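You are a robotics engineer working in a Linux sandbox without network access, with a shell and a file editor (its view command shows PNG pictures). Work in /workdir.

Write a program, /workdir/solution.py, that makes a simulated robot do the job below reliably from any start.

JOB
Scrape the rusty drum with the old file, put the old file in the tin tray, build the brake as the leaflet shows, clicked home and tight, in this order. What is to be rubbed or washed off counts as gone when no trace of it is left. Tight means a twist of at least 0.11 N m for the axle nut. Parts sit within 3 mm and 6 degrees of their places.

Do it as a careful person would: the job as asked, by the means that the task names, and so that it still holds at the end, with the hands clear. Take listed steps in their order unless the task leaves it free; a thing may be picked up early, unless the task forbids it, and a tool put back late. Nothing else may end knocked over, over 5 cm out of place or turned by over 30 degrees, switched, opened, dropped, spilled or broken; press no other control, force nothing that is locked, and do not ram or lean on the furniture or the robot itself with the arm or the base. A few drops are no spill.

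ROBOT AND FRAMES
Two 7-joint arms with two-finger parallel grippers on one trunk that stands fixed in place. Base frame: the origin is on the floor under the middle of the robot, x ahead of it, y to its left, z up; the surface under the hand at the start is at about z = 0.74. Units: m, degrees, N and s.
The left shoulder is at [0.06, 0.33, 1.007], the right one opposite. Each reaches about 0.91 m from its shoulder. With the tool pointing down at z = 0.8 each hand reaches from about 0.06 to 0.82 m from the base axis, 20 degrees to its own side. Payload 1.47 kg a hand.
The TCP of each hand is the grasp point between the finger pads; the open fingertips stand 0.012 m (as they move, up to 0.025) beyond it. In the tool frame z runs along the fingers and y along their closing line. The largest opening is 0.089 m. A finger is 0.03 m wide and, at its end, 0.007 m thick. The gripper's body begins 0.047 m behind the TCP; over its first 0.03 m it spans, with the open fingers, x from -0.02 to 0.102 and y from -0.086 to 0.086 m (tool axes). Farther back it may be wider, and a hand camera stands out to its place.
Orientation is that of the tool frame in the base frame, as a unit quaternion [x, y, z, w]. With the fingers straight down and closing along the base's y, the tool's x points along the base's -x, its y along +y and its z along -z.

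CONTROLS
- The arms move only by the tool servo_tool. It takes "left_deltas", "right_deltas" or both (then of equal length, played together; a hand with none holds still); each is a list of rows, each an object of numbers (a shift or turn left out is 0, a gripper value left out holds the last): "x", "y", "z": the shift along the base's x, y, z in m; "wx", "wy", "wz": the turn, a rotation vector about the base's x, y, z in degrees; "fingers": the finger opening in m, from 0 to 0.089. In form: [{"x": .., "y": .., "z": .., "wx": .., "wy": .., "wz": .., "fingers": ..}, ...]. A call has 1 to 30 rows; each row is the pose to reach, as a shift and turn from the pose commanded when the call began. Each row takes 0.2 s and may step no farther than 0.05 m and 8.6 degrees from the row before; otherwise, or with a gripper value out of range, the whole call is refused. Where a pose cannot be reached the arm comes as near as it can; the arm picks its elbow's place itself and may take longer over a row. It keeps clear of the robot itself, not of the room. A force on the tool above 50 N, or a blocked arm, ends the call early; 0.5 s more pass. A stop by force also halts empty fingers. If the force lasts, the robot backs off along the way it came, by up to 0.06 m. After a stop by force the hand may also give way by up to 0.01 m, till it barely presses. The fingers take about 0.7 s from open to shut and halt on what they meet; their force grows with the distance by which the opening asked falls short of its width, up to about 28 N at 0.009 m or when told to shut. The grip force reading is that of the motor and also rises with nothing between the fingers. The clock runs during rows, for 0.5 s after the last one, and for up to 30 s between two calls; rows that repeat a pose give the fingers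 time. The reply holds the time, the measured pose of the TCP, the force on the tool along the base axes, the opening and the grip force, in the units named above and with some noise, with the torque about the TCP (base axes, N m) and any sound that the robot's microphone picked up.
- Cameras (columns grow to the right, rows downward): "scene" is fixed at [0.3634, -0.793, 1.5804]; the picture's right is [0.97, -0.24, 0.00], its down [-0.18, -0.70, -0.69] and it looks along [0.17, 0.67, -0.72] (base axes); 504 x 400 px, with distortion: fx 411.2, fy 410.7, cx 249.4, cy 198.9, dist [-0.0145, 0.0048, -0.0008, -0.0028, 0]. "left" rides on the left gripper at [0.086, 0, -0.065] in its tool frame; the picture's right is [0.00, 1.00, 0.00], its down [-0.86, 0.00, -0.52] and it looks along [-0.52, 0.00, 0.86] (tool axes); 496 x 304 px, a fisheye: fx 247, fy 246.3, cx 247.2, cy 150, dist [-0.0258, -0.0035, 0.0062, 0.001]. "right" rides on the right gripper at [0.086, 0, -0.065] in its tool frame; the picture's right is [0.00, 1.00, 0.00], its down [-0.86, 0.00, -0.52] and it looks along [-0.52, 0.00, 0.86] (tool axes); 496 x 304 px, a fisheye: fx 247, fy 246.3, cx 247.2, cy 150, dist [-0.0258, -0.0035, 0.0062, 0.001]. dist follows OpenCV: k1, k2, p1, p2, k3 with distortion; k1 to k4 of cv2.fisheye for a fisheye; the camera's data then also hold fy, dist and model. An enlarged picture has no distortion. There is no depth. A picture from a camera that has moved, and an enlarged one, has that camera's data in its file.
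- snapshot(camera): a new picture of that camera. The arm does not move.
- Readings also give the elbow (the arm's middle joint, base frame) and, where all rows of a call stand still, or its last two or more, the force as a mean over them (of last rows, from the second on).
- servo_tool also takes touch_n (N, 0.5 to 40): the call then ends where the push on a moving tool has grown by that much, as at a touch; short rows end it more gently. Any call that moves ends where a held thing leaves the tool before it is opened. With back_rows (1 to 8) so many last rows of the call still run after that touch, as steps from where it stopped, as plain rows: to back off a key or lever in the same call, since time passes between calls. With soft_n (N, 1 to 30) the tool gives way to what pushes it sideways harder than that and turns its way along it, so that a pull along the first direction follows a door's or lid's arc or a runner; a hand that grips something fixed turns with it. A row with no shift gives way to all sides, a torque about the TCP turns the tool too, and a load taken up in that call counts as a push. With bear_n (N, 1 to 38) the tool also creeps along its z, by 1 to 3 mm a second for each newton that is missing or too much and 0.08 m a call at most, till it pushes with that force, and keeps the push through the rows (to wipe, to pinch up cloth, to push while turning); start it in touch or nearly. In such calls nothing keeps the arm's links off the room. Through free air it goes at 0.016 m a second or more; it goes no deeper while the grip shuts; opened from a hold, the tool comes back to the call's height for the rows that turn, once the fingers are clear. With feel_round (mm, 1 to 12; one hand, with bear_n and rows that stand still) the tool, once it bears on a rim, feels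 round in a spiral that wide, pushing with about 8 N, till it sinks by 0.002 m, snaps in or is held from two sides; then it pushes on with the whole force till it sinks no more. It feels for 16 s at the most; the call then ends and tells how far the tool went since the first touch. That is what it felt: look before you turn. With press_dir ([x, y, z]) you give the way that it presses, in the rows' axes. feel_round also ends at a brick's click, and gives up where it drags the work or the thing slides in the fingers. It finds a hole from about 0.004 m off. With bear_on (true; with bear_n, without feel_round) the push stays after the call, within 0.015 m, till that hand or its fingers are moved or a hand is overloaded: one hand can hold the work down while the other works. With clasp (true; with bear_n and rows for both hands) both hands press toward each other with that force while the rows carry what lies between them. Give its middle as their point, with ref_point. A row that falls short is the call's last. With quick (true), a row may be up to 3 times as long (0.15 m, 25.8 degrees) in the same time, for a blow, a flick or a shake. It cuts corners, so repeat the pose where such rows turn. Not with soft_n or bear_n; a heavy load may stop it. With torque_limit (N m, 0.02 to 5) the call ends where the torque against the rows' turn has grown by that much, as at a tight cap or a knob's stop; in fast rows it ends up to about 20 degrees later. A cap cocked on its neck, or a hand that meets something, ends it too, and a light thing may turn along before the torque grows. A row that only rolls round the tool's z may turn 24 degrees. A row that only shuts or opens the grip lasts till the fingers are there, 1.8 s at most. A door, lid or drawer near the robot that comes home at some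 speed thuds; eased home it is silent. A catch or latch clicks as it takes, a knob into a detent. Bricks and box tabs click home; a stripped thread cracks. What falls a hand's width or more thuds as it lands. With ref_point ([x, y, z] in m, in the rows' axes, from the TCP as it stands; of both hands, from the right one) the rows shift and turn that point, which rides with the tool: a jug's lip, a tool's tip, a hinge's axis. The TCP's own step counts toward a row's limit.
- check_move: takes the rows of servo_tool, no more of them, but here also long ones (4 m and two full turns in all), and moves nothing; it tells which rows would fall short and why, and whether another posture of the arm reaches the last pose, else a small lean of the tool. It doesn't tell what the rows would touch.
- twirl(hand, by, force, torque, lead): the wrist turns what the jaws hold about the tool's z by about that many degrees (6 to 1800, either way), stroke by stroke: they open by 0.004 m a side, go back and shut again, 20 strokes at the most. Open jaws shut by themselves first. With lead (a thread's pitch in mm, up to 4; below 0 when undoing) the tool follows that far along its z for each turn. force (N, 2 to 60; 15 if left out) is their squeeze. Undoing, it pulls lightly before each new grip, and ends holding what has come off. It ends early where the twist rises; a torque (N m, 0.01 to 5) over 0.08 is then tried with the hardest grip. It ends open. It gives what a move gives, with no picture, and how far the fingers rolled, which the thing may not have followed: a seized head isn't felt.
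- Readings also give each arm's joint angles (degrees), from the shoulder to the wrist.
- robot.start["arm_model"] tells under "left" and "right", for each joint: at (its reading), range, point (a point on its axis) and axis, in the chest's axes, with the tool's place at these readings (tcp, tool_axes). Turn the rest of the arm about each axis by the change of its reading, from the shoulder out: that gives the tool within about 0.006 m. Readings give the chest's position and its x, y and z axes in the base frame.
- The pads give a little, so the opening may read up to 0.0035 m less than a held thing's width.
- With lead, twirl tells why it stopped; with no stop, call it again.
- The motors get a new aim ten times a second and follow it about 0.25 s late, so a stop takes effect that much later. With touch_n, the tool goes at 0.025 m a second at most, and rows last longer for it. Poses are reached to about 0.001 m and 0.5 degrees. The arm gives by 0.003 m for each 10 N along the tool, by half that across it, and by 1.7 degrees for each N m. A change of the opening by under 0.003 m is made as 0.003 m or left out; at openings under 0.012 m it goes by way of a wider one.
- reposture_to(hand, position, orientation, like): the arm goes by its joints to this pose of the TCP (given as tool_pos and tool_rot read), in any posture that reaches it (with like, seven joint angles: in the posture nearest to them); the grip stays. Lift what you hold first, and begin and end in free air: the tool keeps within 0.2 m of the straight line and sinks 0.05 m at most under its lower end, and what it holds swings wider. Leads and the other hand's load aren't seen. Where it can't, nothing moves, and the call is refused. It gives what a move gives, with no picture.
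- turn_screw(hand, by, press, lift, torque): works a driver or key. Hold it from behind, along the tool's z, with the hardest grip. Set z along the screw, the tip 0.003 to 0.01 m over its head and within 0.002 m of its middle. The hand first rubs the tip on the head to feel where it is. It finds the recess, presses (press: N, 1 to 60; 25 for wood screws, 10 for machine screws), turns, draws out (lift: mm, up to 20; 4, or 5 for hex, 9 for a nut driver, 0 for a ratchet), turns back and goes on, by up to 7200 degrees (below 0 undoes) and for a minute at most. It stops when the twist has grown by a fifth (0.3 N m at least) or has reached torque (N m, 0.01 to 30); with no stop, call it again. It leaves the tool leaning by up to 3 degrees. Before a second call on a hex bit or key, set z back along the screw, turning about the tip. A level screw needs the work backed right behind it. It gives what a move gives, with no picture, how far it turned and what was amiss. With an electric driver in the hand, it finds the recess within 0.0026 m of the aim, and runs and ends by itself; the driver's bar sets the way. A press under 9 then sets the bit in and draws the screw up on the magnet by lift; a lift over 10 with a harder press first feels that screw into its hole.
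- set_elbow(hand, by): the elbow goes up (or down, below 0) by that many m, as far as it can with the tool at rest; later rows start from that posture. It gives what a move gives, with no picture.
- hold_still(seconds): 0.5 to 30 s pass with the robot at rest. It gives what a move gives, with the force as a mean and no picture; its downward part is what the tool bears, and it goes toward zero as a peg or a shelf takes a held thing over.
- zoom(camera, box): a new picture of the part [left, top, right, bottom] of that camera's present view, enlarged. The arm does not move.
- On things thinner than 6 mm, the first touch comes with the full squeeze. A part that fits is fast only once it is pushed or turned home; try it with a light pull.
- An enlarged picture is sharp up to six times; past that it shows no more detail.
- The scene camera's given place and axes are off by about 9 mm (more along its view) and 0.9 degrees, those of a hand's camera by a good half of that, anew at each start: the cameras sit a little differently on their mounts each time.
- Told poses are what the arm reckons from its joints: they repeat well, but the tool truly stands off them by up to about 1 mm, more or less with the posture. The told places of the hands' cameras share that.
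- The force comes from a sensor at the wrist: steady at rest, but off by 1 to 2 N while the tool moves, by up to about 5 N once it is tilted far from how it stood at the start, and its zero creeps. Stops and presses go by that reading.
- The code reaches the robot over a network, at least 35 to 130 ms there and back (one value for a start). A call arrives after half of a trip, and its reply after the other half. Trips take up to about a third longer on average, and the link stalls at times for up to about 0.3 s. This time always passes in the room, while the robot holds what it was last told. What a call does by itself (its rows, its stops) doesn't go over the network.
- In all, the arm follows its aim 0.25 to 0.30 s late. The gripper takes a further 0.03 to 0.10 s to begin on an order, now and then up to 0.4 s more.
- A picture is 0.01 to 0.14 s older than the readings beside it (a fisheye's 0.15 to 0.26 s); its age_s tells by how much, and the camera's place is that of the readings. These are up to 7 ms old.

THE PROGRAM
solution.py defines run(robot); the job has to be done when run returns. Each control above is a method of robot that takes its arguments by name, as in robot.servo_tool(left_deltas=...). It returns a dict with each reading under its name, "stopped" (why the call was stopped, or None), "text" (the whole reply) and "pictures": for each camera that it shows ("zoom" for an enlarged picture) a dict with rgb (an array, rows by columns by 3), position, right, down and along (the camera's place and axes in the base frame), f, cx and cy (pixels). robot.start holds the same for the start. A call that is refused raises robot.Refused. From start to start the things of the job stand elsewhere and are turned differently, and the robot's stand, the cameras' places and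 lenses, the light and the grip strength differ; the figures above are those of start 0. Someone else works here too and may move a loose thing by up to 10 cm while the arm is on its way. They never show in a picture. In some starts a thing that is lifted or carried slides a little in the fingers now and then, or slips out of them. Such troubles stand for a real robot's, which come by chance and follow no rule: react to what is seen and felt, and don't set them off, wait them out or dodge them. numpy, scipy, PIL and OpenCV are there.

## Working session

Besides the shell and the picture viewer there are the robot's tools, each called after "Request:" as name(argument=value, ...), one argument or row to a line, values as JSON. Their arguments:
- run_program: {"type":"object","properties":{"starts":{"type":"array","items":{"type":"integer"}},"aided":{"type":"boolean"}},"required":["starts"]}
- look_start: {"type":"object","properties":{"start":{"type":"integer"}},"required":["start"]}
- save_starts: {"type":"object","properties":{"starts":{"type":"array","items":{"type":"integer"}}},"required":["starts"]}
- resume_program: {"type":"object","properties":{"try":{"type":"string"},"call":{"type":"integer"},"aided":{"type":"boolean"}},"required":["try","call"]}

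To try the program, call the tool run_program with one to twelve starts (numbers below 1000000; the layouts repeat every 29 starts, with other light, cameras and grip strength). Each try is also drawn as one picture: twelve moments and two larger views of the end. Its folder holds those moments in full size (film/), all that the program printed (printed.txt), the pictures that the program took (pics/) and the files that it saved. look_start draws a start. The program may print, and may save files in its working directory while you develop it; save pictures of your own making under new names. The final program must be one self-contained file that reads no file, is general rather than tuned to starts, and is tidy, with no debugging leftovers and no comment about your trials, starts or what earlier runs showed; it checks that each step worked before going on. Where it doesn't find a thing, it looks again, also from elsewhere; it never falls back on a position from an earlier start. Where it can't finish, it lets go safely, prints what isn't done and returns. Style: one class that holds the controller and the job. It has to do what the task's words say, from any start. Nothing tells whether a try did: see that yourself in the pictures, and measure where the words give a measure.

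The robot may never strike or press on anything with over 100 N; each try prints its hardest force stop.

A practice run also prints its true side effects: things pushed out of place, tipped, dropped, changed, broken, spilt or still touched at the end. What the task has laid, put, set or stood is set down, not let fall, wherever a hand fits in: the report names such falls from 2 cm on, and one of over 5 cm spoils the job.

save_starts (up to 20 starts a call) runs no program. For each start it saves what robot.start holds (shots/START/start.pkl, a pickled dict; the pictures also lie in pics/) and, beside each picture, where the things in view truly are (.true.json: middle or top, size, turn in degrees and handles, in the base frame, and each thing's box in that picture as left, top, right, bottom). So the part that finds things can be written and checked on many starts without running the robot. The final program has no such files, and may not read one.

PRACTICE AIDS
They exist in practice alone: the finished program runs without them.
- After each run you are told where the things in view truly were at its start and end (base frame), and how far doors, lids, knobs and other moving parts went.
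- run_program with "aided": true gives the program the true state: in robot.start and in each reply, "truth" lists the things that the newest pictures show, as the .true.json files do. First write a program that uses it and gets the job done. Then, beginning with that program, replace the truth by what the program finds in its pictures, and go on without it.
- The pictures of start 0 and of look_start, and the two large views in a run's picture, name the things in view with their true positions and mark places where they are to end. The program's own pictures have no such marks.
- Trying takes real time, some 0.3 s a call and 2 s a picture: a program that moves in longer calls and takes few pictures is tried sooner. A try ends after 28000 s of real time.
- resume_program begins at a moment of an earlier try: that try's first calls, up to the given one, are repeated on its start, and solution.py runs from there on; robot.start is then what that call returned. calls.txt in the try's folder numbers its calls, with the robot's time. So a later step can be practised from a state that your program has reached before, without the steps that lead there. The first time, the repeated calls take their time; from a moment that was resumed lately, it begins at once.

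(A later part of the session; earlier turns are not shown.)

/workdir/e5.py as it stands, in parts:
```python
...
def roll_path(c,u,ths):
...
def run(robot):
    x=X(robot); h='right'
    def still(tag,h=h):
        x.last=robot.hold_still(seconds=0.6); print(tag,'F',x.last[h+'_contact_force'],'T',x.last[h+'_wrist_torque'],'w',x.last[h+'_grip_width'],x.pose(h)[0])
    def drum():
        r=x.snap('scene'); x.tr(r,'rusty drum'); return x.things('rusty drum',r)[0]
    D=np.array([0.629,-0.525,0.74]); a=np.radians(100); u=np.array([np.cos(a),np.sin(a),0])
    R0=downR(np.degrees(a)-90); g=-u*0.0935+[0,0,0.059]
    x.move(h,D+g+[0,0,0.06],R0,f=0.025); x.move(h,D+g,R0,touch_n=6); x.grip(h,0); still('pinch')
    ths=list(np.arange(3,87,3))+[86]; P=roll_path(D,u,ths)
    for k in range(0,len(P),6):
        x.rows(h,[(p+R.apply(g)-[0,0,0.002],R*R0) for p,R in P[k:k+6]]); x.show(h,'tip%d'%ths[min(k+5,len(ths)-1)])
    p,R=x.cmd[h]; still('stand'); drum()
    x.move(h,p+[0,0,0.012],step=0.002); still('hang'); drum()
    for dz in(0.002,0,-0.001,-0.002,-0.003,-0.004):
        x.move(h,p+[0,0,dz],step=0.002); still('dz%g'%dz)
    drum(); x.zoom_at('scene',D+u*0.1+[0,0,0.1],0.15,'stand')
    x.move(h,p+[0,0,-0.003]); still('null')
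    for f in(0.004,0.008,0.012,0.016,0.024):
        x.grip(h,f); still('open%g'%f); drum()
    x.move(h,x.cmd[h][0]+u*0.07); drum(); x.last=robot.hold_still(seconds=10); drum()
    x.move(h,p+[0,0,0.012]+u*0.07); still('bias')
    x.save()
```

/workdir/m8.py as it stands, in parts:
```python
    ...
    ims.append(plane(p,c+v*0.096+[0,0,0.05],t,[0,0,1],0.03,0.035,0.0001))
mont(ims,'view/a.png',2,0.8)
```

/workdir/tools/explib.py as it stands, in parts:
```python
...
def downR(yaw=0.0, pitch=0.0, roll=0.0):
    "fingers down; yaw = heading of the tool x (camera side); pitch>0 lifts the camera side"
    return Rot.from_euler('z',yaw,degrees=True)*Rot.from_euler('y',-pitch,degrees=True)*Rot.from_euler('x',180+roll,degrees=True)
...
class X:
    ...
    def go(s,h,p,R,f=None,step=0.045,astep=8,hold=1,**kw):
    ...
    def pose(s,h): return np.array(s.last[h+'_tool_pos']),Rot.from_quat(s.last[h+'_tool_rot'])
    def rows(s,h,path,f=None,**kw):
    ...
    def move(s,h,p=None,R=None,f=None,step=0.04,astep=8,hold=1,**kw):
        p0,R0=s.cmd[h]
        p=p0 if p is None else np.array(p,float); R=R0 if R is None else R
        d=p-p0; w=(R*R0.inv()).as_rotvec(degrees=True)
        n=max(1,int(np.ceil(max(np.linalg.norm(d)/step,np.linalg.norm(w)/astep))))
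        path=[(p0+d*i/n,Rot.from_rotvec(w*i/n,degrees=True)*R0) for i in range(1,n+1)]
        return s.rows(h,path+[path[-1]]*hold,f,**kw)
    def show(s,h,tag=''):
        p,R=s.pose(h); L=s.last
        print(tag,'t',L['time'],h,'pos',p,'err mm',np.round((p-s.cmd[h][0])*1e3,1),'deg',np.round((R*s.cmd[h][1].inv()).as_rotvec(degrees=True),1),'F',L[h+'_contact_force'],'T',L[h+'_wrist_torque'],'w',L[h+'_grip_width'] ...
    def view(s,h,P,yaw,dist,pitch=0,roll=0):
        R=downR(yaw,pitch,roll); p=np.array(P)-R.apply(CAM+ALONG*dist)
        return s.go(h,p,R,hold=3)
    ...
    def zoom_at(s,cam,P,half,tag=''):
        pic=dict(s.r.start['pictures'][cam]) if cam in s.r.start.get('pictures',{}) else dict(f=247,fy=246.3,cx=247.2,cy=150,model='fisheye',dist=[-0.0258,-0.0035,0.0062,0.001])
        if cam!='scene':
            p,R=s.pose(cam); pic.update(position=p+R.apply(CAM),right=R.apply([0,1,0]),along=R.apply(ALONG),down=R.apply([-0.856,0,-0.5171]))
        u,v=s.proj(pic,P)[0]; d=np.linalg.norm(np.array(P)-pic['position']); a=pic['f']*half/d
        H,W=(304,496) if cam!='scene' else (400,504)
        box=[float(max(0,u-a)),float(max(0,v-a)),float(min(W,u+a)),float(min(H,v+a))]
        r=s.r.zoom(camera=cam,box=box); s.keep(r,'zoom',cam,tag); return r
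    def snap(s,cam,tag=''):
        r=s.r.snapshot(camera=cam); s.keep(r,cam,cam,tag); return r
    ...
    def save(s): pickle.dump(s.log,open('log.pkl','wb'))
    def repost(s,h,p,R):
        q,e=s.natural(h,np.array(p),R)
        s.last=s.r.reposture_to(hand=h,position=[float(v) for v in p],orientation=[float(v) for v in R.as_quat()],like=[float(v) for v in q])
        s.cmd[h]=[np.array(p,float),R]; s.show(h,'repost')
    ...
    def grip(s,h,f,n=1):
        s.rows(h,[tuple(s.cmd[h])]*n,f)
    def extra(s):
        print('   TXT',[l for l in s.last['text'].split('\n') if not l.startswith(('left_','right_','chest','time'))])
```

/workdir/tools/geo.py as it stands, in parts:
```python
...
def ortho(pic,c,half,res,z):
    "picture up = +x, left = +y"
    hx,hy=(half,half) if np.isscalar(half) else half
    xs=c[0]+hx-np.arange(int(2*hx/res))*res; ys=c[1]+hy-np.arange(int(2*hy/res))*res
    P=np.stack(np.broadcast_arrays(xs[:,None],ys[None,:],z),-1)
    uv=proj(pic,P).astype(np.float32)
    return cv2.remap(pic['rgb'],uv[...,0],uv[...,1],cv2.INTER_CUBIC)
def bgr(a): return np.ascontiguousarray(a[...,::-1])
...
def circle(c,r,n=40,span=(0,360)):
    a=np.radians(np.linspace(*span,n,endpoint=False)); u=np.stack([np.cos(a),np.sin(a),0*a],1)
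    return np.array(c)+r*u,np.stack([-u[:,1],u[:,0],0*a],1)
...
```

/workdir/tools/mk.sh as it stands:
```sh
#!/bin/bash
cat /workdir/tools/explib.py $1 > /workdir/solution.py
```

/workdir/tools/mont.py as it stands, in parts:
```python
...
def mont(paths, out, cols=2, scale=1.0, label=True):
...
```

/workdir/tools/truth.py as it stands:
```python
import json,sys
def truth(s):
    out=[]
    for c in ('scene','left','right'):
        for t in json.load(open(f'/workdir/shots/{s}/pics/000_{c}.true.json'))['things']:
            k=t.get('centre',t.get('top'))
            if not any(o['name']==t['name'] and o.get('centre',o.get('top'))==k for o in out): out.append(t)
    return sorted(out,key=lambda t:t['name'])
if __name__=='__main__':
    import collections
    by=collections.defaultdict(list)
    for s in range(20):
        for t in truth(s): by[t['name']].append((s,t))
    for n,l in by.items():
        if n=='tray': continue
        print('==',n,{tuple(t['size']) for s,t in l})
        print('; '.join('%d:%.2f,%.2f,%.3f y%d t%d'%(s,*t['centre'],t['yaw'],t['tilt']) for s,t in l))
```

Request:
resume_program(
  try="014_start0",
  call=11,
  aided=true,
)

```text
start 0: the program crashed; ended at 60 s after 27 calls; force stops 0; side effects: db drum is still touched; picture: runs/015_start0/film.png
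truly, at the start (base frame, m): old file middle [0.381, 0.027, 0.752], turned 93.0 degrees; rusty drum middle [0.646, -0.298, 0.776], turned -160.0 degrees; tray top [0.452, -0.317, 0.744], turned -91.0 degrees; new brake shoe middle [0.519, 0.121, 0.755], turned 91.0 degrees; hold-down spring middle [0.382, 0.384, 0.747], turned 152.0 degrees; wheel bearing middle [0.719, 0.141, 0.746], turned -75.0 degrees; new brake shoe middle [0.864, 0.411, 0.755], turned -9.0 degrees; wheel bearing middle [0.748, 0.273, 0.758], turned 2.0 degrees; bearing spacer middle [0.554, 0.305, 0.772], turned 59.0 degrees; wheel cylinder middle [0.383, 0.226, 0.751], turned -105.0 degrees; return spring middle [0.625, 0.371, 0.757], turned 177.0 degrees; spring retainer middle [0.818, 0.184, 0.744], turned 71.0 degrees; return spring middle [0.607, 0.473, 0.751], turned 124.0 degrees; axle nut middle [0.701, 0.071, 0.746], turned 26.0 degrees; grease cap middle [0.541, 0.197, 0.764], turned 92.0 degrees; tin tray middle [0.452, -0.317, 0.75], turned -91.0 degrees
truly, at the end (base frame, m): old file middle [0.381, 0.027, 0.752], turned 93.0 degrees; rusty drum middle [0.611, -0.421, 0.835], turned -166.0 degrees; tray top [0.452, -0.317, 0.744], turned -91.0 degrees; new brake shoe middle [0.519, 0.121, 0.755], turned 91.0 degrees; hold-down spring middle [0.382, 0.384, 0.747], turned 152.0 degrees; wheel bearing middle [0.719, 0.141, 0.746], turned -75.0 degrees; new brake shoe middle [0.864, 0.411, 0.755], turned -9.0 degrees; wheel bearing middle [0.748, 0.273, 0.758], turned 2.0 degrees; bearing spacer middle [0.554, 0.305, 0.772], turned 59.0 degrees; wheel cylinder middle [0.383, 0.226, 0.751], turned -105.0 degrees; return spring middle [0.625, 0.371, 0.757], turned 177.0 degrees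; spring retainer middle [0.818, 0.184, 0.744], turned 71.0 degrees; return spring middle [0.607, 0.473, 0.751], turned 124.0 degrees; axle nut middle [0.701, 0.071, 0.746], turned 26.0 degrees; grease cap middle [0.541, 0.197, 0.764], turned 92.0 degrees; tin tray middle [0.452, -0.317, 0.75], turned -91.0 degrees
-2.1, -1.5] T [0.71, 0.18, 0.06] w 0.0076 28.1 q [-9.9, 34.7, -12.9, 94.1, -10.3, 43.9, -22.7] {}
tip36 t 35.8 right pos [ 0.6343 -0.5545  0.8765] err mm [ 0.2 -0.4  0.5] deg [ 1.1 -0.1  0.2] F [-0.7, -1.4, 1.0] T [0.45, 0.18, 0.11] w 0.0073 27.7 q [9.1, 28.3, -25.6, 105.2, -32.9, 39.2, 1.7] {}
tip54 t 37.6 right pos [ 0.6259 -0.5075  0.9075] err mm [ 0.2 -1.   0. ] deg [ 1.1  0.2 -0.3] F [0.8, -2.5, 1.4] T [0.77, 0.29, 0.0] w 0.0073 28.1 q [26.9, 26.9, -33.9, 109.4, -53.0, 48.4, 24.7] {}
tip72 t 39.4 right pos [ 0.6163 -0.4506  0.9262] err mm [0.4 0.1 0. ] deg [ 0.7  0.1 -0.1] F [0.2, -0.1, -0.5] T [0.41, 0.3, -0.05] w 0.0073 27.7 q [40.3, 31.1, -35.7, 110.1, -63.9, 63.8, 40.0] {}
tip86 t 41.0 right pos [ 0.608  -0.405   0.9288] err mm [ 0.2 -0.   0.7] deg [0.5 0.1 0.2] F [0.5, -1.5, 1.4] T [0.59, 0.32, 0.07] w 0.0073 27.5 q [48.8, 39.6, -36.7, 107.8, -65.6, 75.3, 46.8] {}
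stand F [1.1, -1.1, 3.1] T [0.58, 0.25, -0.06] w 0.0073 [ 0.6079 -0.4051  0.9288]
    TRUTH rusty drum [0.611, -0.421, 0.835] yaw -166.0 tilt 86 [0.695, 0.975]
hang F [0.2, 0.3, -21.9] T [0.41, 0.06, -0.03] w 0.0073 [ 0.6081 -0.4047  0.9363]
    TRUTH rusty drum [0.611, -0.421, 0.842] yaw -166.0 tilt 86 [0.702, 0.982]
dz0.002 F [0.2, -0.2, -17.9] T [0.48, 0.14, -0.02] w 0.0073 [ 0.6079 -0.4042  0.9289]
dz0 F [0.3, 0.0, -14.3] T [0.47, 0.19, -0.03] w 0.0073 [ 0.608  -0.4043  0.9289]
dz-0.001 F [0.2, -0.6, -9.5] T [0.52, 0.22, 0.0] w 0.0073 [ 0.6082 -0.4045  0.9288]
dz-0.002 F [0.8, -0.7, -4.0] T [0.59, 0.26, -0.06] w 0.0073 [ 0.6082 -0.4047  0.9287]
dz-0.003 F [0.7, -0.7, 1.5] T [0.63, 0.28, -0.02] w 0.0073 [ 0.6084 -0.405   0.9286]
dz-0.004 F [0.7, -1.0, 3.7] T [0.69, 0.35, -0.03] w 0.0073 [ 0.6085 -0.4055  0.9288]
    TRUTH rusty drum [0.611, -0.421, 0.835] yaw -166.0 tilt 86 [0.694, 0.975]
Traceback (most recent call last):
  File "solution.py", line 148, in run
    drum(); x.zoom_at('scene',D+u*0.1+[0,0,0.1],0.15,'stand')
            ~~~~~~~~~^^^^^^^^^^^^^^^^^^^^^^^^^^^^^^^^^^^^^^^^
  File "solution.py", line 98, in zoom_at
    u,v=s.proj(pic,P)[0]; d=np.linalg.norm(np.array(P)-pic['position']); a=pic['f']*half/d
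        ~~~~~~^^^^^^^
  File "solution.py", line 87, in proj
    P=np.atleast_2d(P)-pic['position']
                       ~~~^^^^^^^^^^^^
KeyError: 'position'
```

```bash
cd /workdir; ls runs | tail -2; sed -e 's/ q \[.*//' runs/015*/printed.txt | cut -c1-200
```

```text
014_start0
015_start0
pinch F [0.8, 1.2, -0.1] T [0.43, 0.06, 0.08] w 0.0073 [ 0.6453 -0.6164  0.7992]
tip18 t 34.0 right pos [ 0.6403 -0.5925  0.8416] err mm [-0.5 -0.8  0.1] deg [ 1.3  0.1 -0.2] F [0.1, -2.1, -1.5] T [0.71, 0.18, 0.06] w 0.0076 28.1
tip36 t 35.8 right pos [ 0.6343 -0.5545  0.8765] err mm [ 0.2 -0.4  0.5] deg [ 1.1 -0.1  0.2] F [-0.7, -1.4, 1.0] T [0.45, 0.18, 0.11] w 0.0073 27.7
tip54 t 37.6 right pos [ 0.6259 -0.5075  0.9075] err mm [ 0.2 -1.   0. ] deg [ 1.1  0.2 -0.3] F [0.8, -2.5, 1.4] T [0.77, 0.29, 0.0] w 0.0073 28.1
tip72 t 39.4 right pos [ 0.6163 -0.4506  0.9262] err mm [0.4 0.1 0. ] deg [ 0.7  0.1 -0.1] F [0.2, -0.1, -0.5] T [0.41, 0.3, -0.05] w 0.0073 27.7
tip86 t 41.0 right pos [ 0.608  -0.405   0.9288] err mm [ 0.2 -0.   0.7] deg [0.5 0.1 0.2] F [0.5, -1.5, 1.4] T [0.59, 0.32, 0.07] w 0.0073 27.5
stand F [1.1, -1.1, 3.1] T [0.58, 0.25, -0.06] w 0.0073 [ 0.6079 -0.4051  0.9288]
    TRUTH rusty drum [0.611, -0.421, 0.835] yaw -166.0 tilt 86 [0.695, 0.975]
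hang F [0.2, 0.3, -21.9] T [0.41, 0.06, -0.03] w 0.0073 [ 0.6081 -0.4047  0.9363]
    TRUTH rusty drum [0.611, -0.421, 0.842] yaw -166.0 tilt 86 [0.702, 0.982]
dz0.002 F [0.2, -0.2, -17.9] T [0.48, 0.14, -0.02] w 0.0073 [ 0.6079 -0.4042  0.9289]
dz0 F [0.3, 0.0, -14.3] T [0.47, 0.19, -0.03] w 0.0073 [ 0.608  -0.4043  0.9289]
dz-0.001 F [0.2, -0.6, -9.5] T [0.52, 0.22, 0.0] w 0.0073 [ 0.6082 -0.4045  0.9288]
dz-0.002 F [0.8, -0.7, -4.0] T [0.59, 0.26, -0.06] w 0.0073 [ 0.6082 -0.4047  0.9287]
dz-0.003 F [0.7, -0.7, 1.5] T [0.63, 0.28, -0.02] w 0.0073 [ 0.6084 -0.405   0.9286]
dz-0.004 F [0.7, -1.0, 3.7] T [0.69, 0.35, -0.03] w 0.0073 [ 0.6085 -0.4055  0.9288]
    TRUTH rusty drum [0.611, -0.421, 0.835] yaw -166.0 tilt 86 [0.694, 0.975]
Traceback (most recent call last):
  File "solution.py", line 148, in run
    drum(); x.zoom_at('scene',D+u*0.1+[0,0,0.1],0.15,'stand')
            ~~~~~~~~~^^^^^^^^^^^^^^^^^^^^^^^^^^^^^^^^^^^^^^^^
  File "solution.py", line 98, in zoom_at
    u,v=s.proj(pic,P)[0]; d=np.linalg.norm(np.array(P)-pic['position']); a=pic['f']*half/d
        ~~~~~~^^^^^^^
  File "solution.py", line 87, in proj
    P=np.atleast_2d(P)-pic['position']
                       ~~~^^^^^^^^^^^^
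KeyError: 'position'
```

```bash
cd /workdir; python3 - <<'EOF'
s=open('/workdir/tools/explib.py').read()
s=s.replace("        if cam!='scene':\n            p,R=s.pose(cam)","        if cam=='scene' and 'position' not in pic: pic=s.r.snapshot(camera='scene')['pictures']['scene']\n        if cam!='scene':\n            p,R=s.pose(cam)")
open('/workdir/tools/explib.py','w').write(s)
s=open('/workdir/e5.py').read()
head=s[:s.index('    D=np.array([0.629')]
body='''
    a=np.radians(100); u=np.array([np.cos(a),np.sin(a),0]); ax=np.cross([0,0,1],u)
    x.last=robot.hold_still(seconds=0.6); x.cmd[h]=list(x.pose(h)); p,R=x.cmd[h]
    x.move(h,p,R); still('here')
    piv=p+u*0.0175; piv[2]=0.74
    for d in np.arange(0,4.1,0.5):
        E=Rot.from_rotvec(-ax*d,degrees=True); x.move(h,piv+E.apply(p-piv),E*R); still('back%g'%d)
        T=np.array(x.last[h+'_wrist_torque'])@ax; F=np.array(x.last[h+'_contact_force'])@u; print('   moment about the contact',T+F*0.19, 'T',T,'F',F)
    drum()
    for f in(0.004,0.008,0.012,0.016,0.024):
        x.grip(h,f); still('open%g'%f); drum()
    x.move(h,x.cmd[h][0]+u*0.07); drum(); x.last=robot.hold_still(seconds=5); drum(); still('bias')
'''
open('/workdir/e6.py','w').write(head+body)
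EOF
tools/mk.sh e6.py; tail -5 runs/015_start0/calls.txt
```

```text
34 56.2 s servo_tool
35 57.4 s hold_still
36 58.4 s servo_tool
37 59.5 s hold_still
38 59.6 s snapshot
```

Request:
resume_program(
  try="015_start0",
  call=37,
  aided=true,
)

```text
start 0: the program ran to its end; ended at 104 s after 42 calls; force stops 0; side effects: none; picture: runs/016_start0/film.png
truly, at the start (base frame, m): old file middle [0.381, 0.027, 0.752], turned 93.0 degrees; rusty drum middle [0.646, -0.298, 0.776], turned -160.0 degrees; tray top [0.452, -0.317, 0.744], turned -91.0 degrees; new brake shoe middle [0.519, 0.121, 0.755], turned 91.0 degrees; hold-down spring middle [0.382, 0.384, 0.747], turned 152.0 degrees; wheel bearing middle [0.719, 0.141, 0.746], turned -75.0 degrees; new brake shoe middle [0.864, 0.411, 0.755], turned -9.0 degrees; wheel bearing middle [0.748, 0.273, 0.758], turned 2.0 degrees; bearing spacer middle [0.554, 0.305, 0.772], turned 59.0 degrees; wheel cylinder middle [0.383, 0.226, 0.751], turned -105.0 degrees; return spring middle [0.625, 0.371, 0.757], turned 177.0 degrees; spring retainer middle [0.818, 0.184, 0.744], turned 71.0 degrees; return spring middle [0.607, 0.473, 0.751], turned 124.0 degrees; axle nut middle [0.701, 0.071, 0.746], turned 26.0 degrees; grease cap middle [0.541, 0.197, 0.764], turned 92.0 degrees; tin tray middle [0.452, -0.317, 0.75], turned -91.0 degrees
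truly, at the end (base frame, m): old file middle [0.381, 0.027, 0.752], turned 93.0 degrees; rusty drum middle [0.632, -0.535, 0.776], turned -125.0 degrees; tray top [0.452, -0.317, 0.744], turned -91.0 degrees; new brake shoe middle [0.519, 0.121, 0.755], turned 91.0 degrees; hold-down spring middle [0.382, 0.384, 0.747], turned 152.0 degrees; wheel bearing middle [0.719, 0.141, 0.746], turned -75.0 degrees; new brake shoe middle [0.864, 0.411, 0.755], turned -9.0 degrees; wheel bearing middle [0.748, 0.273, 0.758], turned 2.0 degrees; bearing spacer middle [0.554, 0.305, 0.772], turned 59.0 degrees; wheel cylinder middle [0.383, 0.226, 0.751], turned -105.0 degrees; return spring middle [0.625, 0.371, 0.757], turned 177.0 degrees; spring retainer middle [0.818, 0.184, 0.744], turned 71.0 degrees; return spring middle [0.607, 0.473, 0.751], turned 124.0 degrees; grease cap middle [0.541, 0.197, 0.764], turned 92.0 degrees; tin tray middle [0.452, -0.317, 0.75], turned -91.0 degrees; leaflet middle [0.951, -0.16, 0.873], turned -84.0 degrees
 F [0.9, -0.5, 3.7] T [0.74, 0.28, -0.02] w 0.0073 [ 0.6087 -0.4068  0.9286]
   moment about the contact -0.9006298018929793 T -0.7773792269757744 F -0.6486872364063413
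back1 F [0.9, -0.5, 3.3] T [0.68, 0.26, 0.0] w 0.0073 [ 0.6087 -0.4082  0.9286]
   moment about the contact -0.8380683731589083 T -0.7148177982417034 F -0.6486872364063413
back1.5 F [0.9, -0.8, 4.1] T [0.75, 0.31, -0.04] w 0.0073 [ 0.6091 -0.4101  0.9281]
   moment about the contact -0.9718213666748051 T -0.7924367498359044 F -0.9441295623100038
back2 F [0.8, 0.7, 4.4] T [0.55, 0.27, -0.07] w 0.0073 [ 0.6092 -0.4103  0.928 ]
   moment about the contact -0.4839443639815354 T -0.5885292721267856 F 0.5504468849750014
back2.5 F [-0.8, 1.9, 5.2] T [0.38, 0.33, -0.04] w 0.0073 [ 0.6098 -0.4109  0.9283]
   moment about the contact -0.04962072293194553 T -0.43153084477472603 F 2.0100532728567395
back3 F [-1.6, 2.1, 7.2] T [0.42, 0.27, 0.06] w 0.0073 [ 0.61   -0.4124  0.9282]
   moment about the contact -0.01477692477258069 T -0.4605042642351985 F 2.3459333655927255
back3.5 F [-1.1, 2.2, 7.2] T [0.47, 0.51, -0.19] w 0.0073 [ 0.6102 -0.4137  0.9283]
   moment about the contact -0.10347810463438073 T -0.5514202145258722 F 2.3575900520604813
back4 F [0.2, 2.0, 6.4] T [0.32, 0.34, -0.11] w 0.0073 [ 0.6102 -0.4155  0.9284]
   moment about the contact -0.006550545977367206 T -0.37417886137066286 F 1.93488587049103
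    TRUTH rusty drum [0.612, -0.426, 0.834] yaw -163.0 tilt 83 [0.692, 0.975]
open0.004 F [0.1, -0.2, -17.2] T [0.21, 0.14, -0.06] w 0.0073 [ 0.6087 -0.4135  0.9284]
    TRUTH rusty drum [0.611, -0.425, 0.834] yaw -163.0 tilt 84 [0.693, 0.975]
open0.008 F [0.1, 0.0, 5.1] T [0.2, 0.07, -0.02] w 0.0089 [ 0.6088 -0.4128  0.9305]
    TRUTH rusty drum [0.613, -0.433, 0.833] yaw -159.0 tilt 79 [0.691, 0.975]
open0.012 F [0.2, 0.3, 0.8] T [0.12, 0.0, -0.03] w 0.0116 [ 0.6087 -0.4126  0.9305]
    TRUTH rusty drum [0.632, -0.535, 0.776] yaw -125.0 tilt 0 [0.74, 0.813]
open0.016 F [0.3, 0.3, 0.6] T [0.09, 0.0, -0.04] w 0.0157 [ 0.6087 -0.4126  0.9305]
    TRUTH rusty drum [0.632, -0.535, 0.776] yaw -125.0 tilt 0 [0.74, 0.813]
open0.024 F [0.0, 0.2, 0.6] T [0.1, 0.0, 0.0] w 0.0235 [ 0.6087 -0.4126  0.9305]
    TRUTH rusty drum [0.632, -0.535, 0.776] yaw -125.0 tilt 0 [0.74, 0.813]
    TRUTH rusty drum [0.632, -0.535, 0.776] yaw -125.0 tilt 0 [0.74, 0.813]
    TRUTH rusty drum [0.632, -0.535, 0.776] yaw -125.0 tilt 0 [0.74, 0.813]
bias F [0.0, 0.3, 0.7] T [0.11, 0.0, 0.0] w 0.0235 [ 0.5977 -0.349   0.9222]
```

```bash
cd /workdir; sed -e 's/ q \[.*//' runs/016*/printed.txt | cut -c1-200
```

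```text
here F [0.5, -0.7, 3.7] T [0.67, 0.34, -0.01] w 0.0073 [ 0.6086 -0.4054  0.9287]
back0 F [0.8, -0.9, 3.9] T [0.71, 0.35, -0.04] w 0.0073 [ 0.6086 -0.4054  0.9287]
   moment about the contact -0.9547870155925542 T -0.7599903668220932 F -1.0252455198445314
back0.5 F [0.9, -0.5, 3.7] T [0.74, 0.28, -0.02] w 0.0073 [ 0.6087 -0.4068  0.9286]
   moment about the contact -0.9006298018929793 T -0.7773792269757744 F -0.6486872364063413
back1 F [0.9, -0.5, 3.3] T [0.68, 0.26, 0.0] w 0.0073 [ 0.6087 -0.4082  0.9286]
   moment about the contact -0.8380683731589083 T -0.7148177982417034 F -0.6486872364063413
back1.5 F [0.9, -0.8, 4.1] T [0.75, 0.31, -0.04] w 0.0073 [ 0.6091 -0.4101  0.9281]
   moment about the contact -0.9718213666748051 T -0.7924367498359044 F -0.9441295623100038
back2 F [0.8, 0.7, 4.4] T [0.55, 0.27, -0.07] w 0.0073 [ 0.6092 -0.4103  0.928 ]
   moment about the contact -0.4839443639815354 T -0.5885292721267856 F 0.5504468849750014
back2.5 F [-0.8, 1.9, 5.2] T [0.38, 0.33, -0.04] w 0.0073 [ 0.6098 -0.4109  0.9283]
   moment about the contact -0.04962072293194553 T -0.43153084477472603 F 2.0100532728567395
back3 F [-1.6, 2.1, 7.2] T [0.42, 0.27, 0.06] w 0.0073 [ 0.61   -0.4124  0.9282]
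   moment about the contact -0.01477692477258069 T -0.4605042642351985 F 2.3459333655927255
back3.5 F [-1.1, 2.2, 7.2] T [0.47, 0.51, -0.19] w 0.0073 [ 0.6102 -0.4137  0.9283]
   moment about the contact -0.10347810463438073 T -0.5514202145258722 F 2.3575900520604813
back4 F [0.2, 2.0, 6.4] T [0.32, 0.34, -0.11] w 0.0073 [ 0.6102 -0.4155  0.9284]
   moment about the contact -0.006550545977367206 T -0.37417886137066286 F 1.93488587049103
    TRUTH rusty drum [0.612, -0.426, 0.834] yaw -163.0 tilt 83 [0.692, 0.975]
open0.004 F [0.1, -0.2, -17.2] T [0.21, 0.14, -0.06] w 0.0073 [ 0.6087 -0.4135  0.9284]
    TRUTH rusty drum [0.611, -0.425, 0.834] yaw -163.0 tilt 84 [0.693, 0.975]
open0.008 F [0.1, 0.0, 5.1] T [0.2, 0.07, -0.02] w 0.0089 [ 0.6088 -0.4128  0.9305]
    TRUTH rusty drum [0.613, -0.433, 0.833] yaw -159.0 tilt 79 [0.691, 0.975]
open0.012 F [0.2, 0.3, 0.8] T [0.12, 0.0, -0.03] w 0.0116 [ 0.6087 -0.4126  0.9305]
    TRUTH rusty drum [0.632, -0.535, 0.776] yaw -125.0 tilt 0 [0.74, 0.813]
open0.016 F [0.3, 0.3, 0.6] T [0.09, 0.0, -0.04] w 0.0157 [ 0.6087 -0.4126  0.9305]
    TRUTH rusty drum [0.632, -0.535, 0.776] yaw -125.0 tilt 0 [0.74, 0.813]
open0.024 F [0.0, 0.2, 0.6] T [0.1, 0.0, 0.0] w 0.0235 [ 0.6087 -0.4126  0.9305]
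    TRUTH rusty drum [0.632, -0.535, 0.776] yaw -125.0 tilt 0 [0.74, 0.813]
    TRUTH rusty drum [0.632, -0.535, 0.776] yaw -125.0 tilt 0 [0.74, 0.813]
    TRUTH rusty drum [0.632, -0.535, 0.776] yaw -125.0 tilt 0 [0.74, 0.813]
bias F [0.0, 0.3, 0.7] T [0.11, 0.0, 0.0] w 0.0235 [ 0.5977 -0.349   0.9222]
```

```bash
cd /workdir
cat > m9.py <<'EOF'
import sys; sys.path.insert(0,'tools')
from geo import *; from mont import mont
from truth import truth
ims=[]
for s in range(20):
    st=pickle.load(open(f'shots/{s}/start.pkl','rb')); p=st['pictures']['scene']
    c=np.array([0.62,-0.05]); res=0.0035; hx,hy=0.48,0.72
    a=bgr(ortho(p,c,(hx,hy),res,0.745)); a=(255*(a/255.)**0.75).astype(np.uint8)
    px=lambda x,y:(int((c[1]+hy-y)/res),int((c[0]+hx-x)/res))
    for r in(0.725,0.86): cv2.circle(a,px(0.06,0.33),int(r/res),(255,255,0),1)
    cv2.circle(a,px(0.06,-0.33),int(0.725/res),(0,0,255),1)
    cv2.putText(a,str(s),(4,18),0,0.6,(255,255,255),2); ims.append(a)
mont(ims,'view/a.png',4,1)
EOF
python3 m9.py
```

```text
(no output)
```

View /workdir/view/a.png

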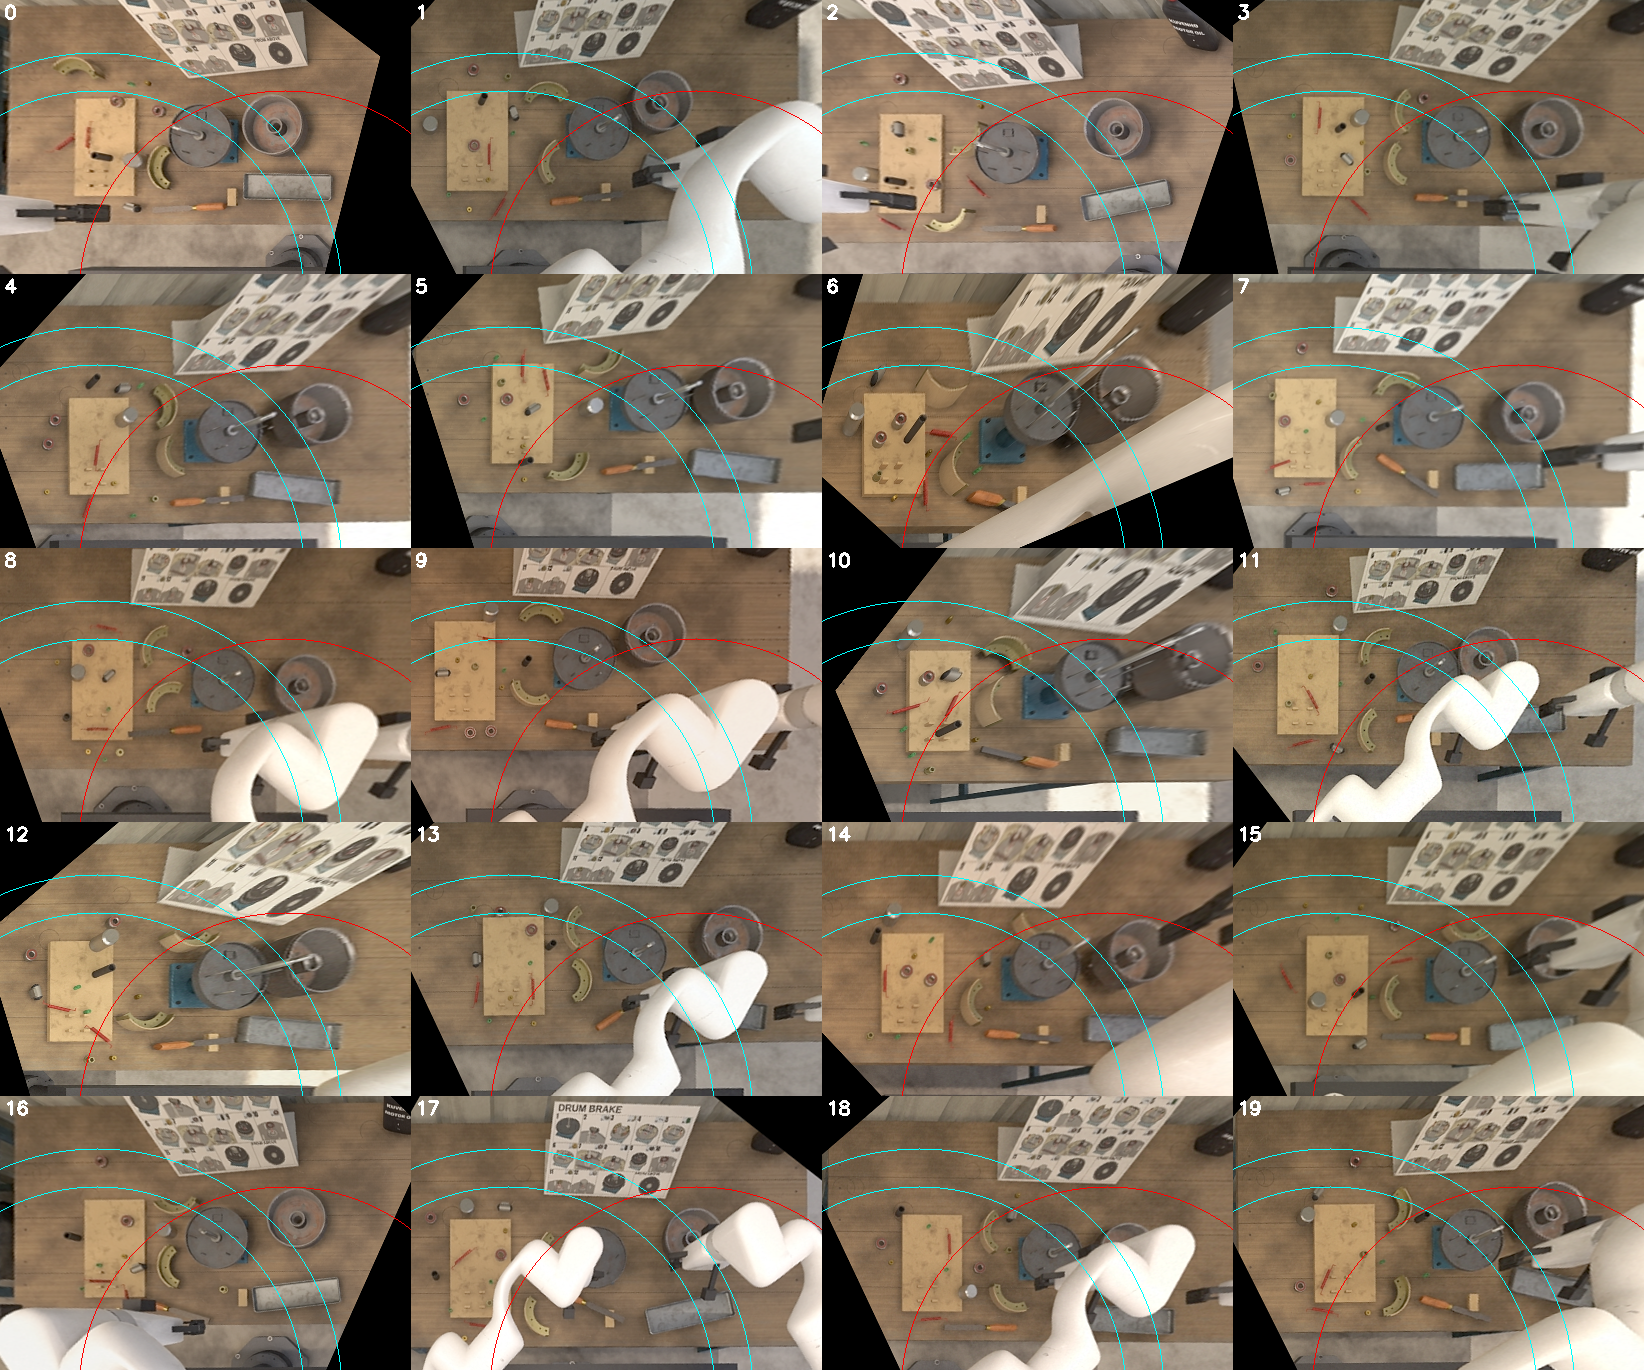

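```bash
cd /workdir; python3 - <<'EOF'
s=open('/workdir/e5.py').read()
head=s[:s.index('    D=np.array([0.629')]
body='''
    def frame(z,xh):
        z=np.array(z,float)/np.linalg.norm(z); xh=np.array(xh,float); xh=xh-z*(xh@z); xh/=np.linalg.norm(xh); return Rot.from_matrix(np.stack([xh,np.cross(z,xh),z],1))
    x.repost('left',[0.30,0.40,1.05],downR(-60))
    x.repost('right',[0.40,-0.25,1.05],downR(20))
    D=np.array([0.646,-0.298,0.74]); R=downR(-10)
    x.go(h,D+[0,0,0.15],R,f=0.066); x.move(h,D+[0,0,0.054],R,touch_n=8); x.grip(h,0); x.move(h,D+[0,0,0.060]); still('preload')
    D=np.array([0.615,-0.30,0.74]); x.move(h,D+[0,0,0.060],downR(15),step=0.006,astep=3,hold=0); x.show(h,'drag'); x.move(h,D+[0,0,0.054]); x.grip(h,0.066); x.move(h,D+[0,0,0.12])
    t=drum(); D=np.r_[t['centre'][:2],0.74]; a=np.radians((t['yaw']+45+135)%90-135); u=np.array([np.cos(a),np.sin(a),0]); print('u',u); ax=np.cross([0,0,1],u)
    R0=downR(np.degrees(a)+90); g=-u*0.0935+[0,0,0.059]
    x.move(h,D+g+[0,0,0.06],R0,f=0.022); x.move(h,D+g,R0,touch_n=6); x.grip(h,0); still('pinch')
    ths=np.r_[np.arange(2,40,2),np.arange(42,85,3)]; P=roll_path(D,u,ths); sl=np.interp(ths,[6,38],[0,0.075])
    P=[(p-u*q,R) for (p,R),q in zip(P,sl)]
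    for k in range(0,len(P),5):
        x.rows(h,[(p+R.apply(g)-[0,0,0.0005],R*R0) for p,R in P[k:k+5]]); x.show(h,'tip%d'%ths[min(k+4,len(ths)-1)])
    still('stand'); drum(); p,R=P[-1]; n=R.apply([0,0,-1])
    near=ax*np.sign(-ax[0]); s=p+R.apply(near*0.055+[0,0,0.004]); v=s-[0.06,0.33,0]; v[2]=0; v/=np.linalg.norm(v); sl=np.radians(27)
    RL=frame(v*np.cos(sl)-[0,0,np.sin(sl)],-n); print('left stud',s,RL.as_matrix())
    x.go('left',s-RL.apply([0,0,0.06])+[0,0,0.10],RL,f=0.026); x.move('left',s-RL.apply([0,0,0.05]),RL); x.snap('left','lstud'); x.zoom_at('scene',s,0.15,'lstud')
    x.move('left',s,RL,touch_n=2); x.show('left','at stud'); x.grip('left',0); still('left grip','left'); still('right')
    x.grip(h,0.022); still('left alone','left'); drum(); x.move(h,x.cmd[h][0]+u*0.05); x.move(h,x.cmd[h][0]+[0,0,0.09])
    g2=-u*0.055+[0,0,0.006]; s2=p+R.apply(g2); hd=np.degrees(a)+180; R2=downR(hd,-30)
    x.go(h,s2+[0,0,0.15]+u*0.02,downR(hd,0),f=0.024); x.go(h,s2-R2.apply([0,0,0.08]),R2); x.show(h,'before'); x.zoom_at(h,s2,0.06,'rstud'); x.zoom_at('scene',s,0.15,'both')
    x.move(h,s2,R2,touch_n=2); x.show(h,'at stud'); x.extra(); x.grip(h,0); still('stud'); x.zoom_at('scene',s,0.15,'both'); x.snap(h,'rstud')
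    x.grip('left',0.026); x.move('left',s-RL.apply([0,0,0.06]),RL); x.move('left',x.cmd['left'][0]-v*0.1+[0,0,0.12],RL); still('right alone')
    ths=np.arange(87,181,3); P=[(p-u*0.075,R) for p,R in roll_path(D,u,ths)]; pit=np.interp(ths,[84,120,180],[-30,-30,30])
    for k in range(0,len(P),4):
        x.rows(h,[(p+R.apply(g2),downR(hd,q)) for (p,R),q in zip(P[k:k+4],pit[k:k+4])]); x.show(h,'tip%d'%ths[min(k+3,len(ths)-1)])
    still('flat'); x.grip(h,0.03); x.move(h,x.cmd[h][0]+[0,0,0.1]); x.grip(h,0.089); t=drum(); c=np.array(t['centre'])
    for yaw,pitch in((0,31),(-20,75),(90,0),(-100,0),(30,70),(-60,70)):
        x.view(h,c,yaw,0.22,pitch=pitch); x.zoom_at(h,c,0.11,'flipped'); x.zoom_at(h,c+[0,0,0.03],0.045,'hub')
    x.save()
'''
open('/workdir/e7.py','w').write(head+body)
EOF
tools/mk.sh e7.py
```

```text
(no output)
```

Request:
run_program(
  starts=[0],
  aided=true,
)

```text
start 0: the program crashed; ended at 85 s after 58 calls; force stops 1, the hardest at 50 N; side effects: db drum is still touched; picture: runs/017_start0/film.png
truly, at the start (base frame, m): old file middle [0.381, 0.027, 0.752], turned 93.0 degrees; rusty drum middle [0.646, -0.298, 0.776], turned -160.0 degrees; tray top [0.452, -0.317, 0.744], turned -91.0 degrees; new brake shoe middle [0.519, 0.121, 0.755], turned 91.0 degrees; hold-down spring middle [0.382, 0.384, 0.747], turned 152.0 degrees; wheel bearing middle [0.719, 0.141, 0.746], turned -75.0 degrees; new brake shoe middle [0.864, 0.411, 0.755], turned -9.0 degrees; wheel bearing middle [0.748, 0.273, 0.758], turned 2.0 degrees; bearing spacer middle [0.554, 0.305, 0.772], turned 59.0 degrees; wheel cylinder middle [0.383, 0.226, 0.751], turned -105.0 degrees; return spring middle [0.625, 0.371, 0.757],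 turned 177.0 degrees; spring retainer middle [0.818, 0.184, 0.744], turned 71.0 degrees; return spring middle [0.607, 0.473, 0.751], turned 124.0 degrees; axle nut middle [0.701, 0.071, 0.746], turned 26.0 degrees; grease cap middle [0.541, 0.197, 0.764], turned 92.0 degrees; tin tray middle [0.452, -0.317, 0.75], turned -91.0 degrees
truly, at the end (base frame, m): old file middle [0.381, 0.027, 0.752], turned 93.0 degrees; rusty drum middle [0.596, -0.476, 0.842], turned 153.0 degrees; tray top [0.452, -0.317, 0.744], turned -91.0 degrees; new brake shoe middle [0.519, 0.121, 0.755], turned 91.0 degrees; wheel bearing middle [0.719, 0.141, 0.746], turned -75.0 degrees; new brake shoe middle [0.864, 0.411, 0.755], turned -9.0 degrees; wheel bearing middle [0.748, 0.273, 0.758], turned 2.0 degrees; bearing spacer middle [0.554, 0.305, 0.772], turned 59.0 degrees; return spring middle [0.625, 0.371, 0.757], turned 177.0 degrees; spring retainer middle [0.818, 0.184, 0.744], turned 71.0 degrees; return spring middle [0.607, 0.473, 0.751], turned 124.0 degrees; grease cap middle [0.541, 0.197, 0.764], turned 92.0 degrees; tin tray middle [0.452, -0.317, 0.75], turned -91.0 degrees
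0.4, 0.3] T [0.04, 0.09, -0.08] w 0.0089 [ 0.6183 -0.2906  0.8853]
right alone F [1.6, -0.1, 0.4] T [0.04, -0.01, 0.07] w 0.0089 [ 0.6182 -0.2906  0.8853]
SHORT ['time: 78.2', "right joints allow a turn about the tool's z of: [240.0, -130.0]"]
tip96 t 78.2 right pos [ 0.6117 -0.3248  0.8876] err mm [0. 0. 0.] deg [0. 0. 0.] F [0.3, -0.2, -22.3] T [0.91, -0.11, -0.02] w 0.0089 28.1 q [-3.0, 28.2, 17.1, 94.9, -35.9, 73.6, -54.1] {}
tip108 t 79.6 right pos [ 0.6098 -0.3528  0.9103] err mm [0.8 3.  6.2] deg [-0.9 -0.1 -0.3] F [0.3, -0.4, -21.4] T [0.92, -0.16, 0.0] w 0.0089 28.0 q [-3.9, 25.5, 15.9, 95.8, -37.4, 74.7, -55.5] {}
tip120 t 81.0 right pos [ 0.6042 -0.3862  0.9085] err mm [-0.   3.7  5.2] deg [-1.3  0.2 -0.1] F [0.0, 1.3, -22.3] T [0.94, -0.16, 0.01] w 0.0089 27.9 q [-6.4, 23.8, 14.5, 98.7, -38.2, 72.1, -57.9] {}
tip132 t 82.4 right pos [ 0.6001 -0.4199  0.9021] err mm [0.5 3.3 5.9] deg [-2.1  0.3 -0.2] F [-0.1, 1.0, -22.4] T [0.71, -0.12, 0.01] w 0.0089 27.5 q [-15.0, 20.4, 14.8, 103.1, -28.4, 62.9, -68.5] {}
SHORT ['time: 83.8', "right joints allow a turn about the tool's z of: [270.0, -100.0]"]
tip144 t 83.8 right pos [ 0.5988 -0.4501  0.9039] err mm [0. 0. 0.] deg [0. 0. 0.] F [-1.3, 0.6, 3.0] T [-0.24, 0.12, -0.07] w 0.0089 27.7 q [-23.1, 18.8, 15.5, 104.6, -17.0, 57.4, -80.8] {}
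STOP stopped in row 3 (right hand): the force on the tool passed its limit at 50 N (the reading
tip156 t 84.8 right pos [ 0.5995 -0.4641  0.9014] err mm [0. 0. 0.] deg [0. 0. 0.] F [-1.4, 1.1, -11.2] T [0.49, 0.27, 0.0] w 0.0089 28.2 q [-26.5, 19.6, 15.9, 103.7, -11.5, 56.7, -86.7] {}
Traceback (most recent call last):
  File "solution.py", line 166, in run
    x.rows(h,[(p+R.apply(g2),downR(hd,q)) for (p,R),q in zip(P[k:k+4],pit[k:k+4])]); x.show(h,'tip%d'%ths[min(k+3,len(ths)-1)])
    ~~~~~~^^^^^^^^^^^^^^^^^^^^^^^^^^^^^^^^^^^^^^^^^^^^^^^^^^^^^^^^^^^^^^^^^^^^^^^^^
  File "solution.py", line 66, in rows
    s.last=s.r.servo_tool(**{h+'_deltas':rows},**kw)
           ~~~~~~~~~~~~~~^^^^^^^^^^^^^^^^^^^^^^^^^^^
Refused: row 1 steps farther than a row can; nothing moved
```

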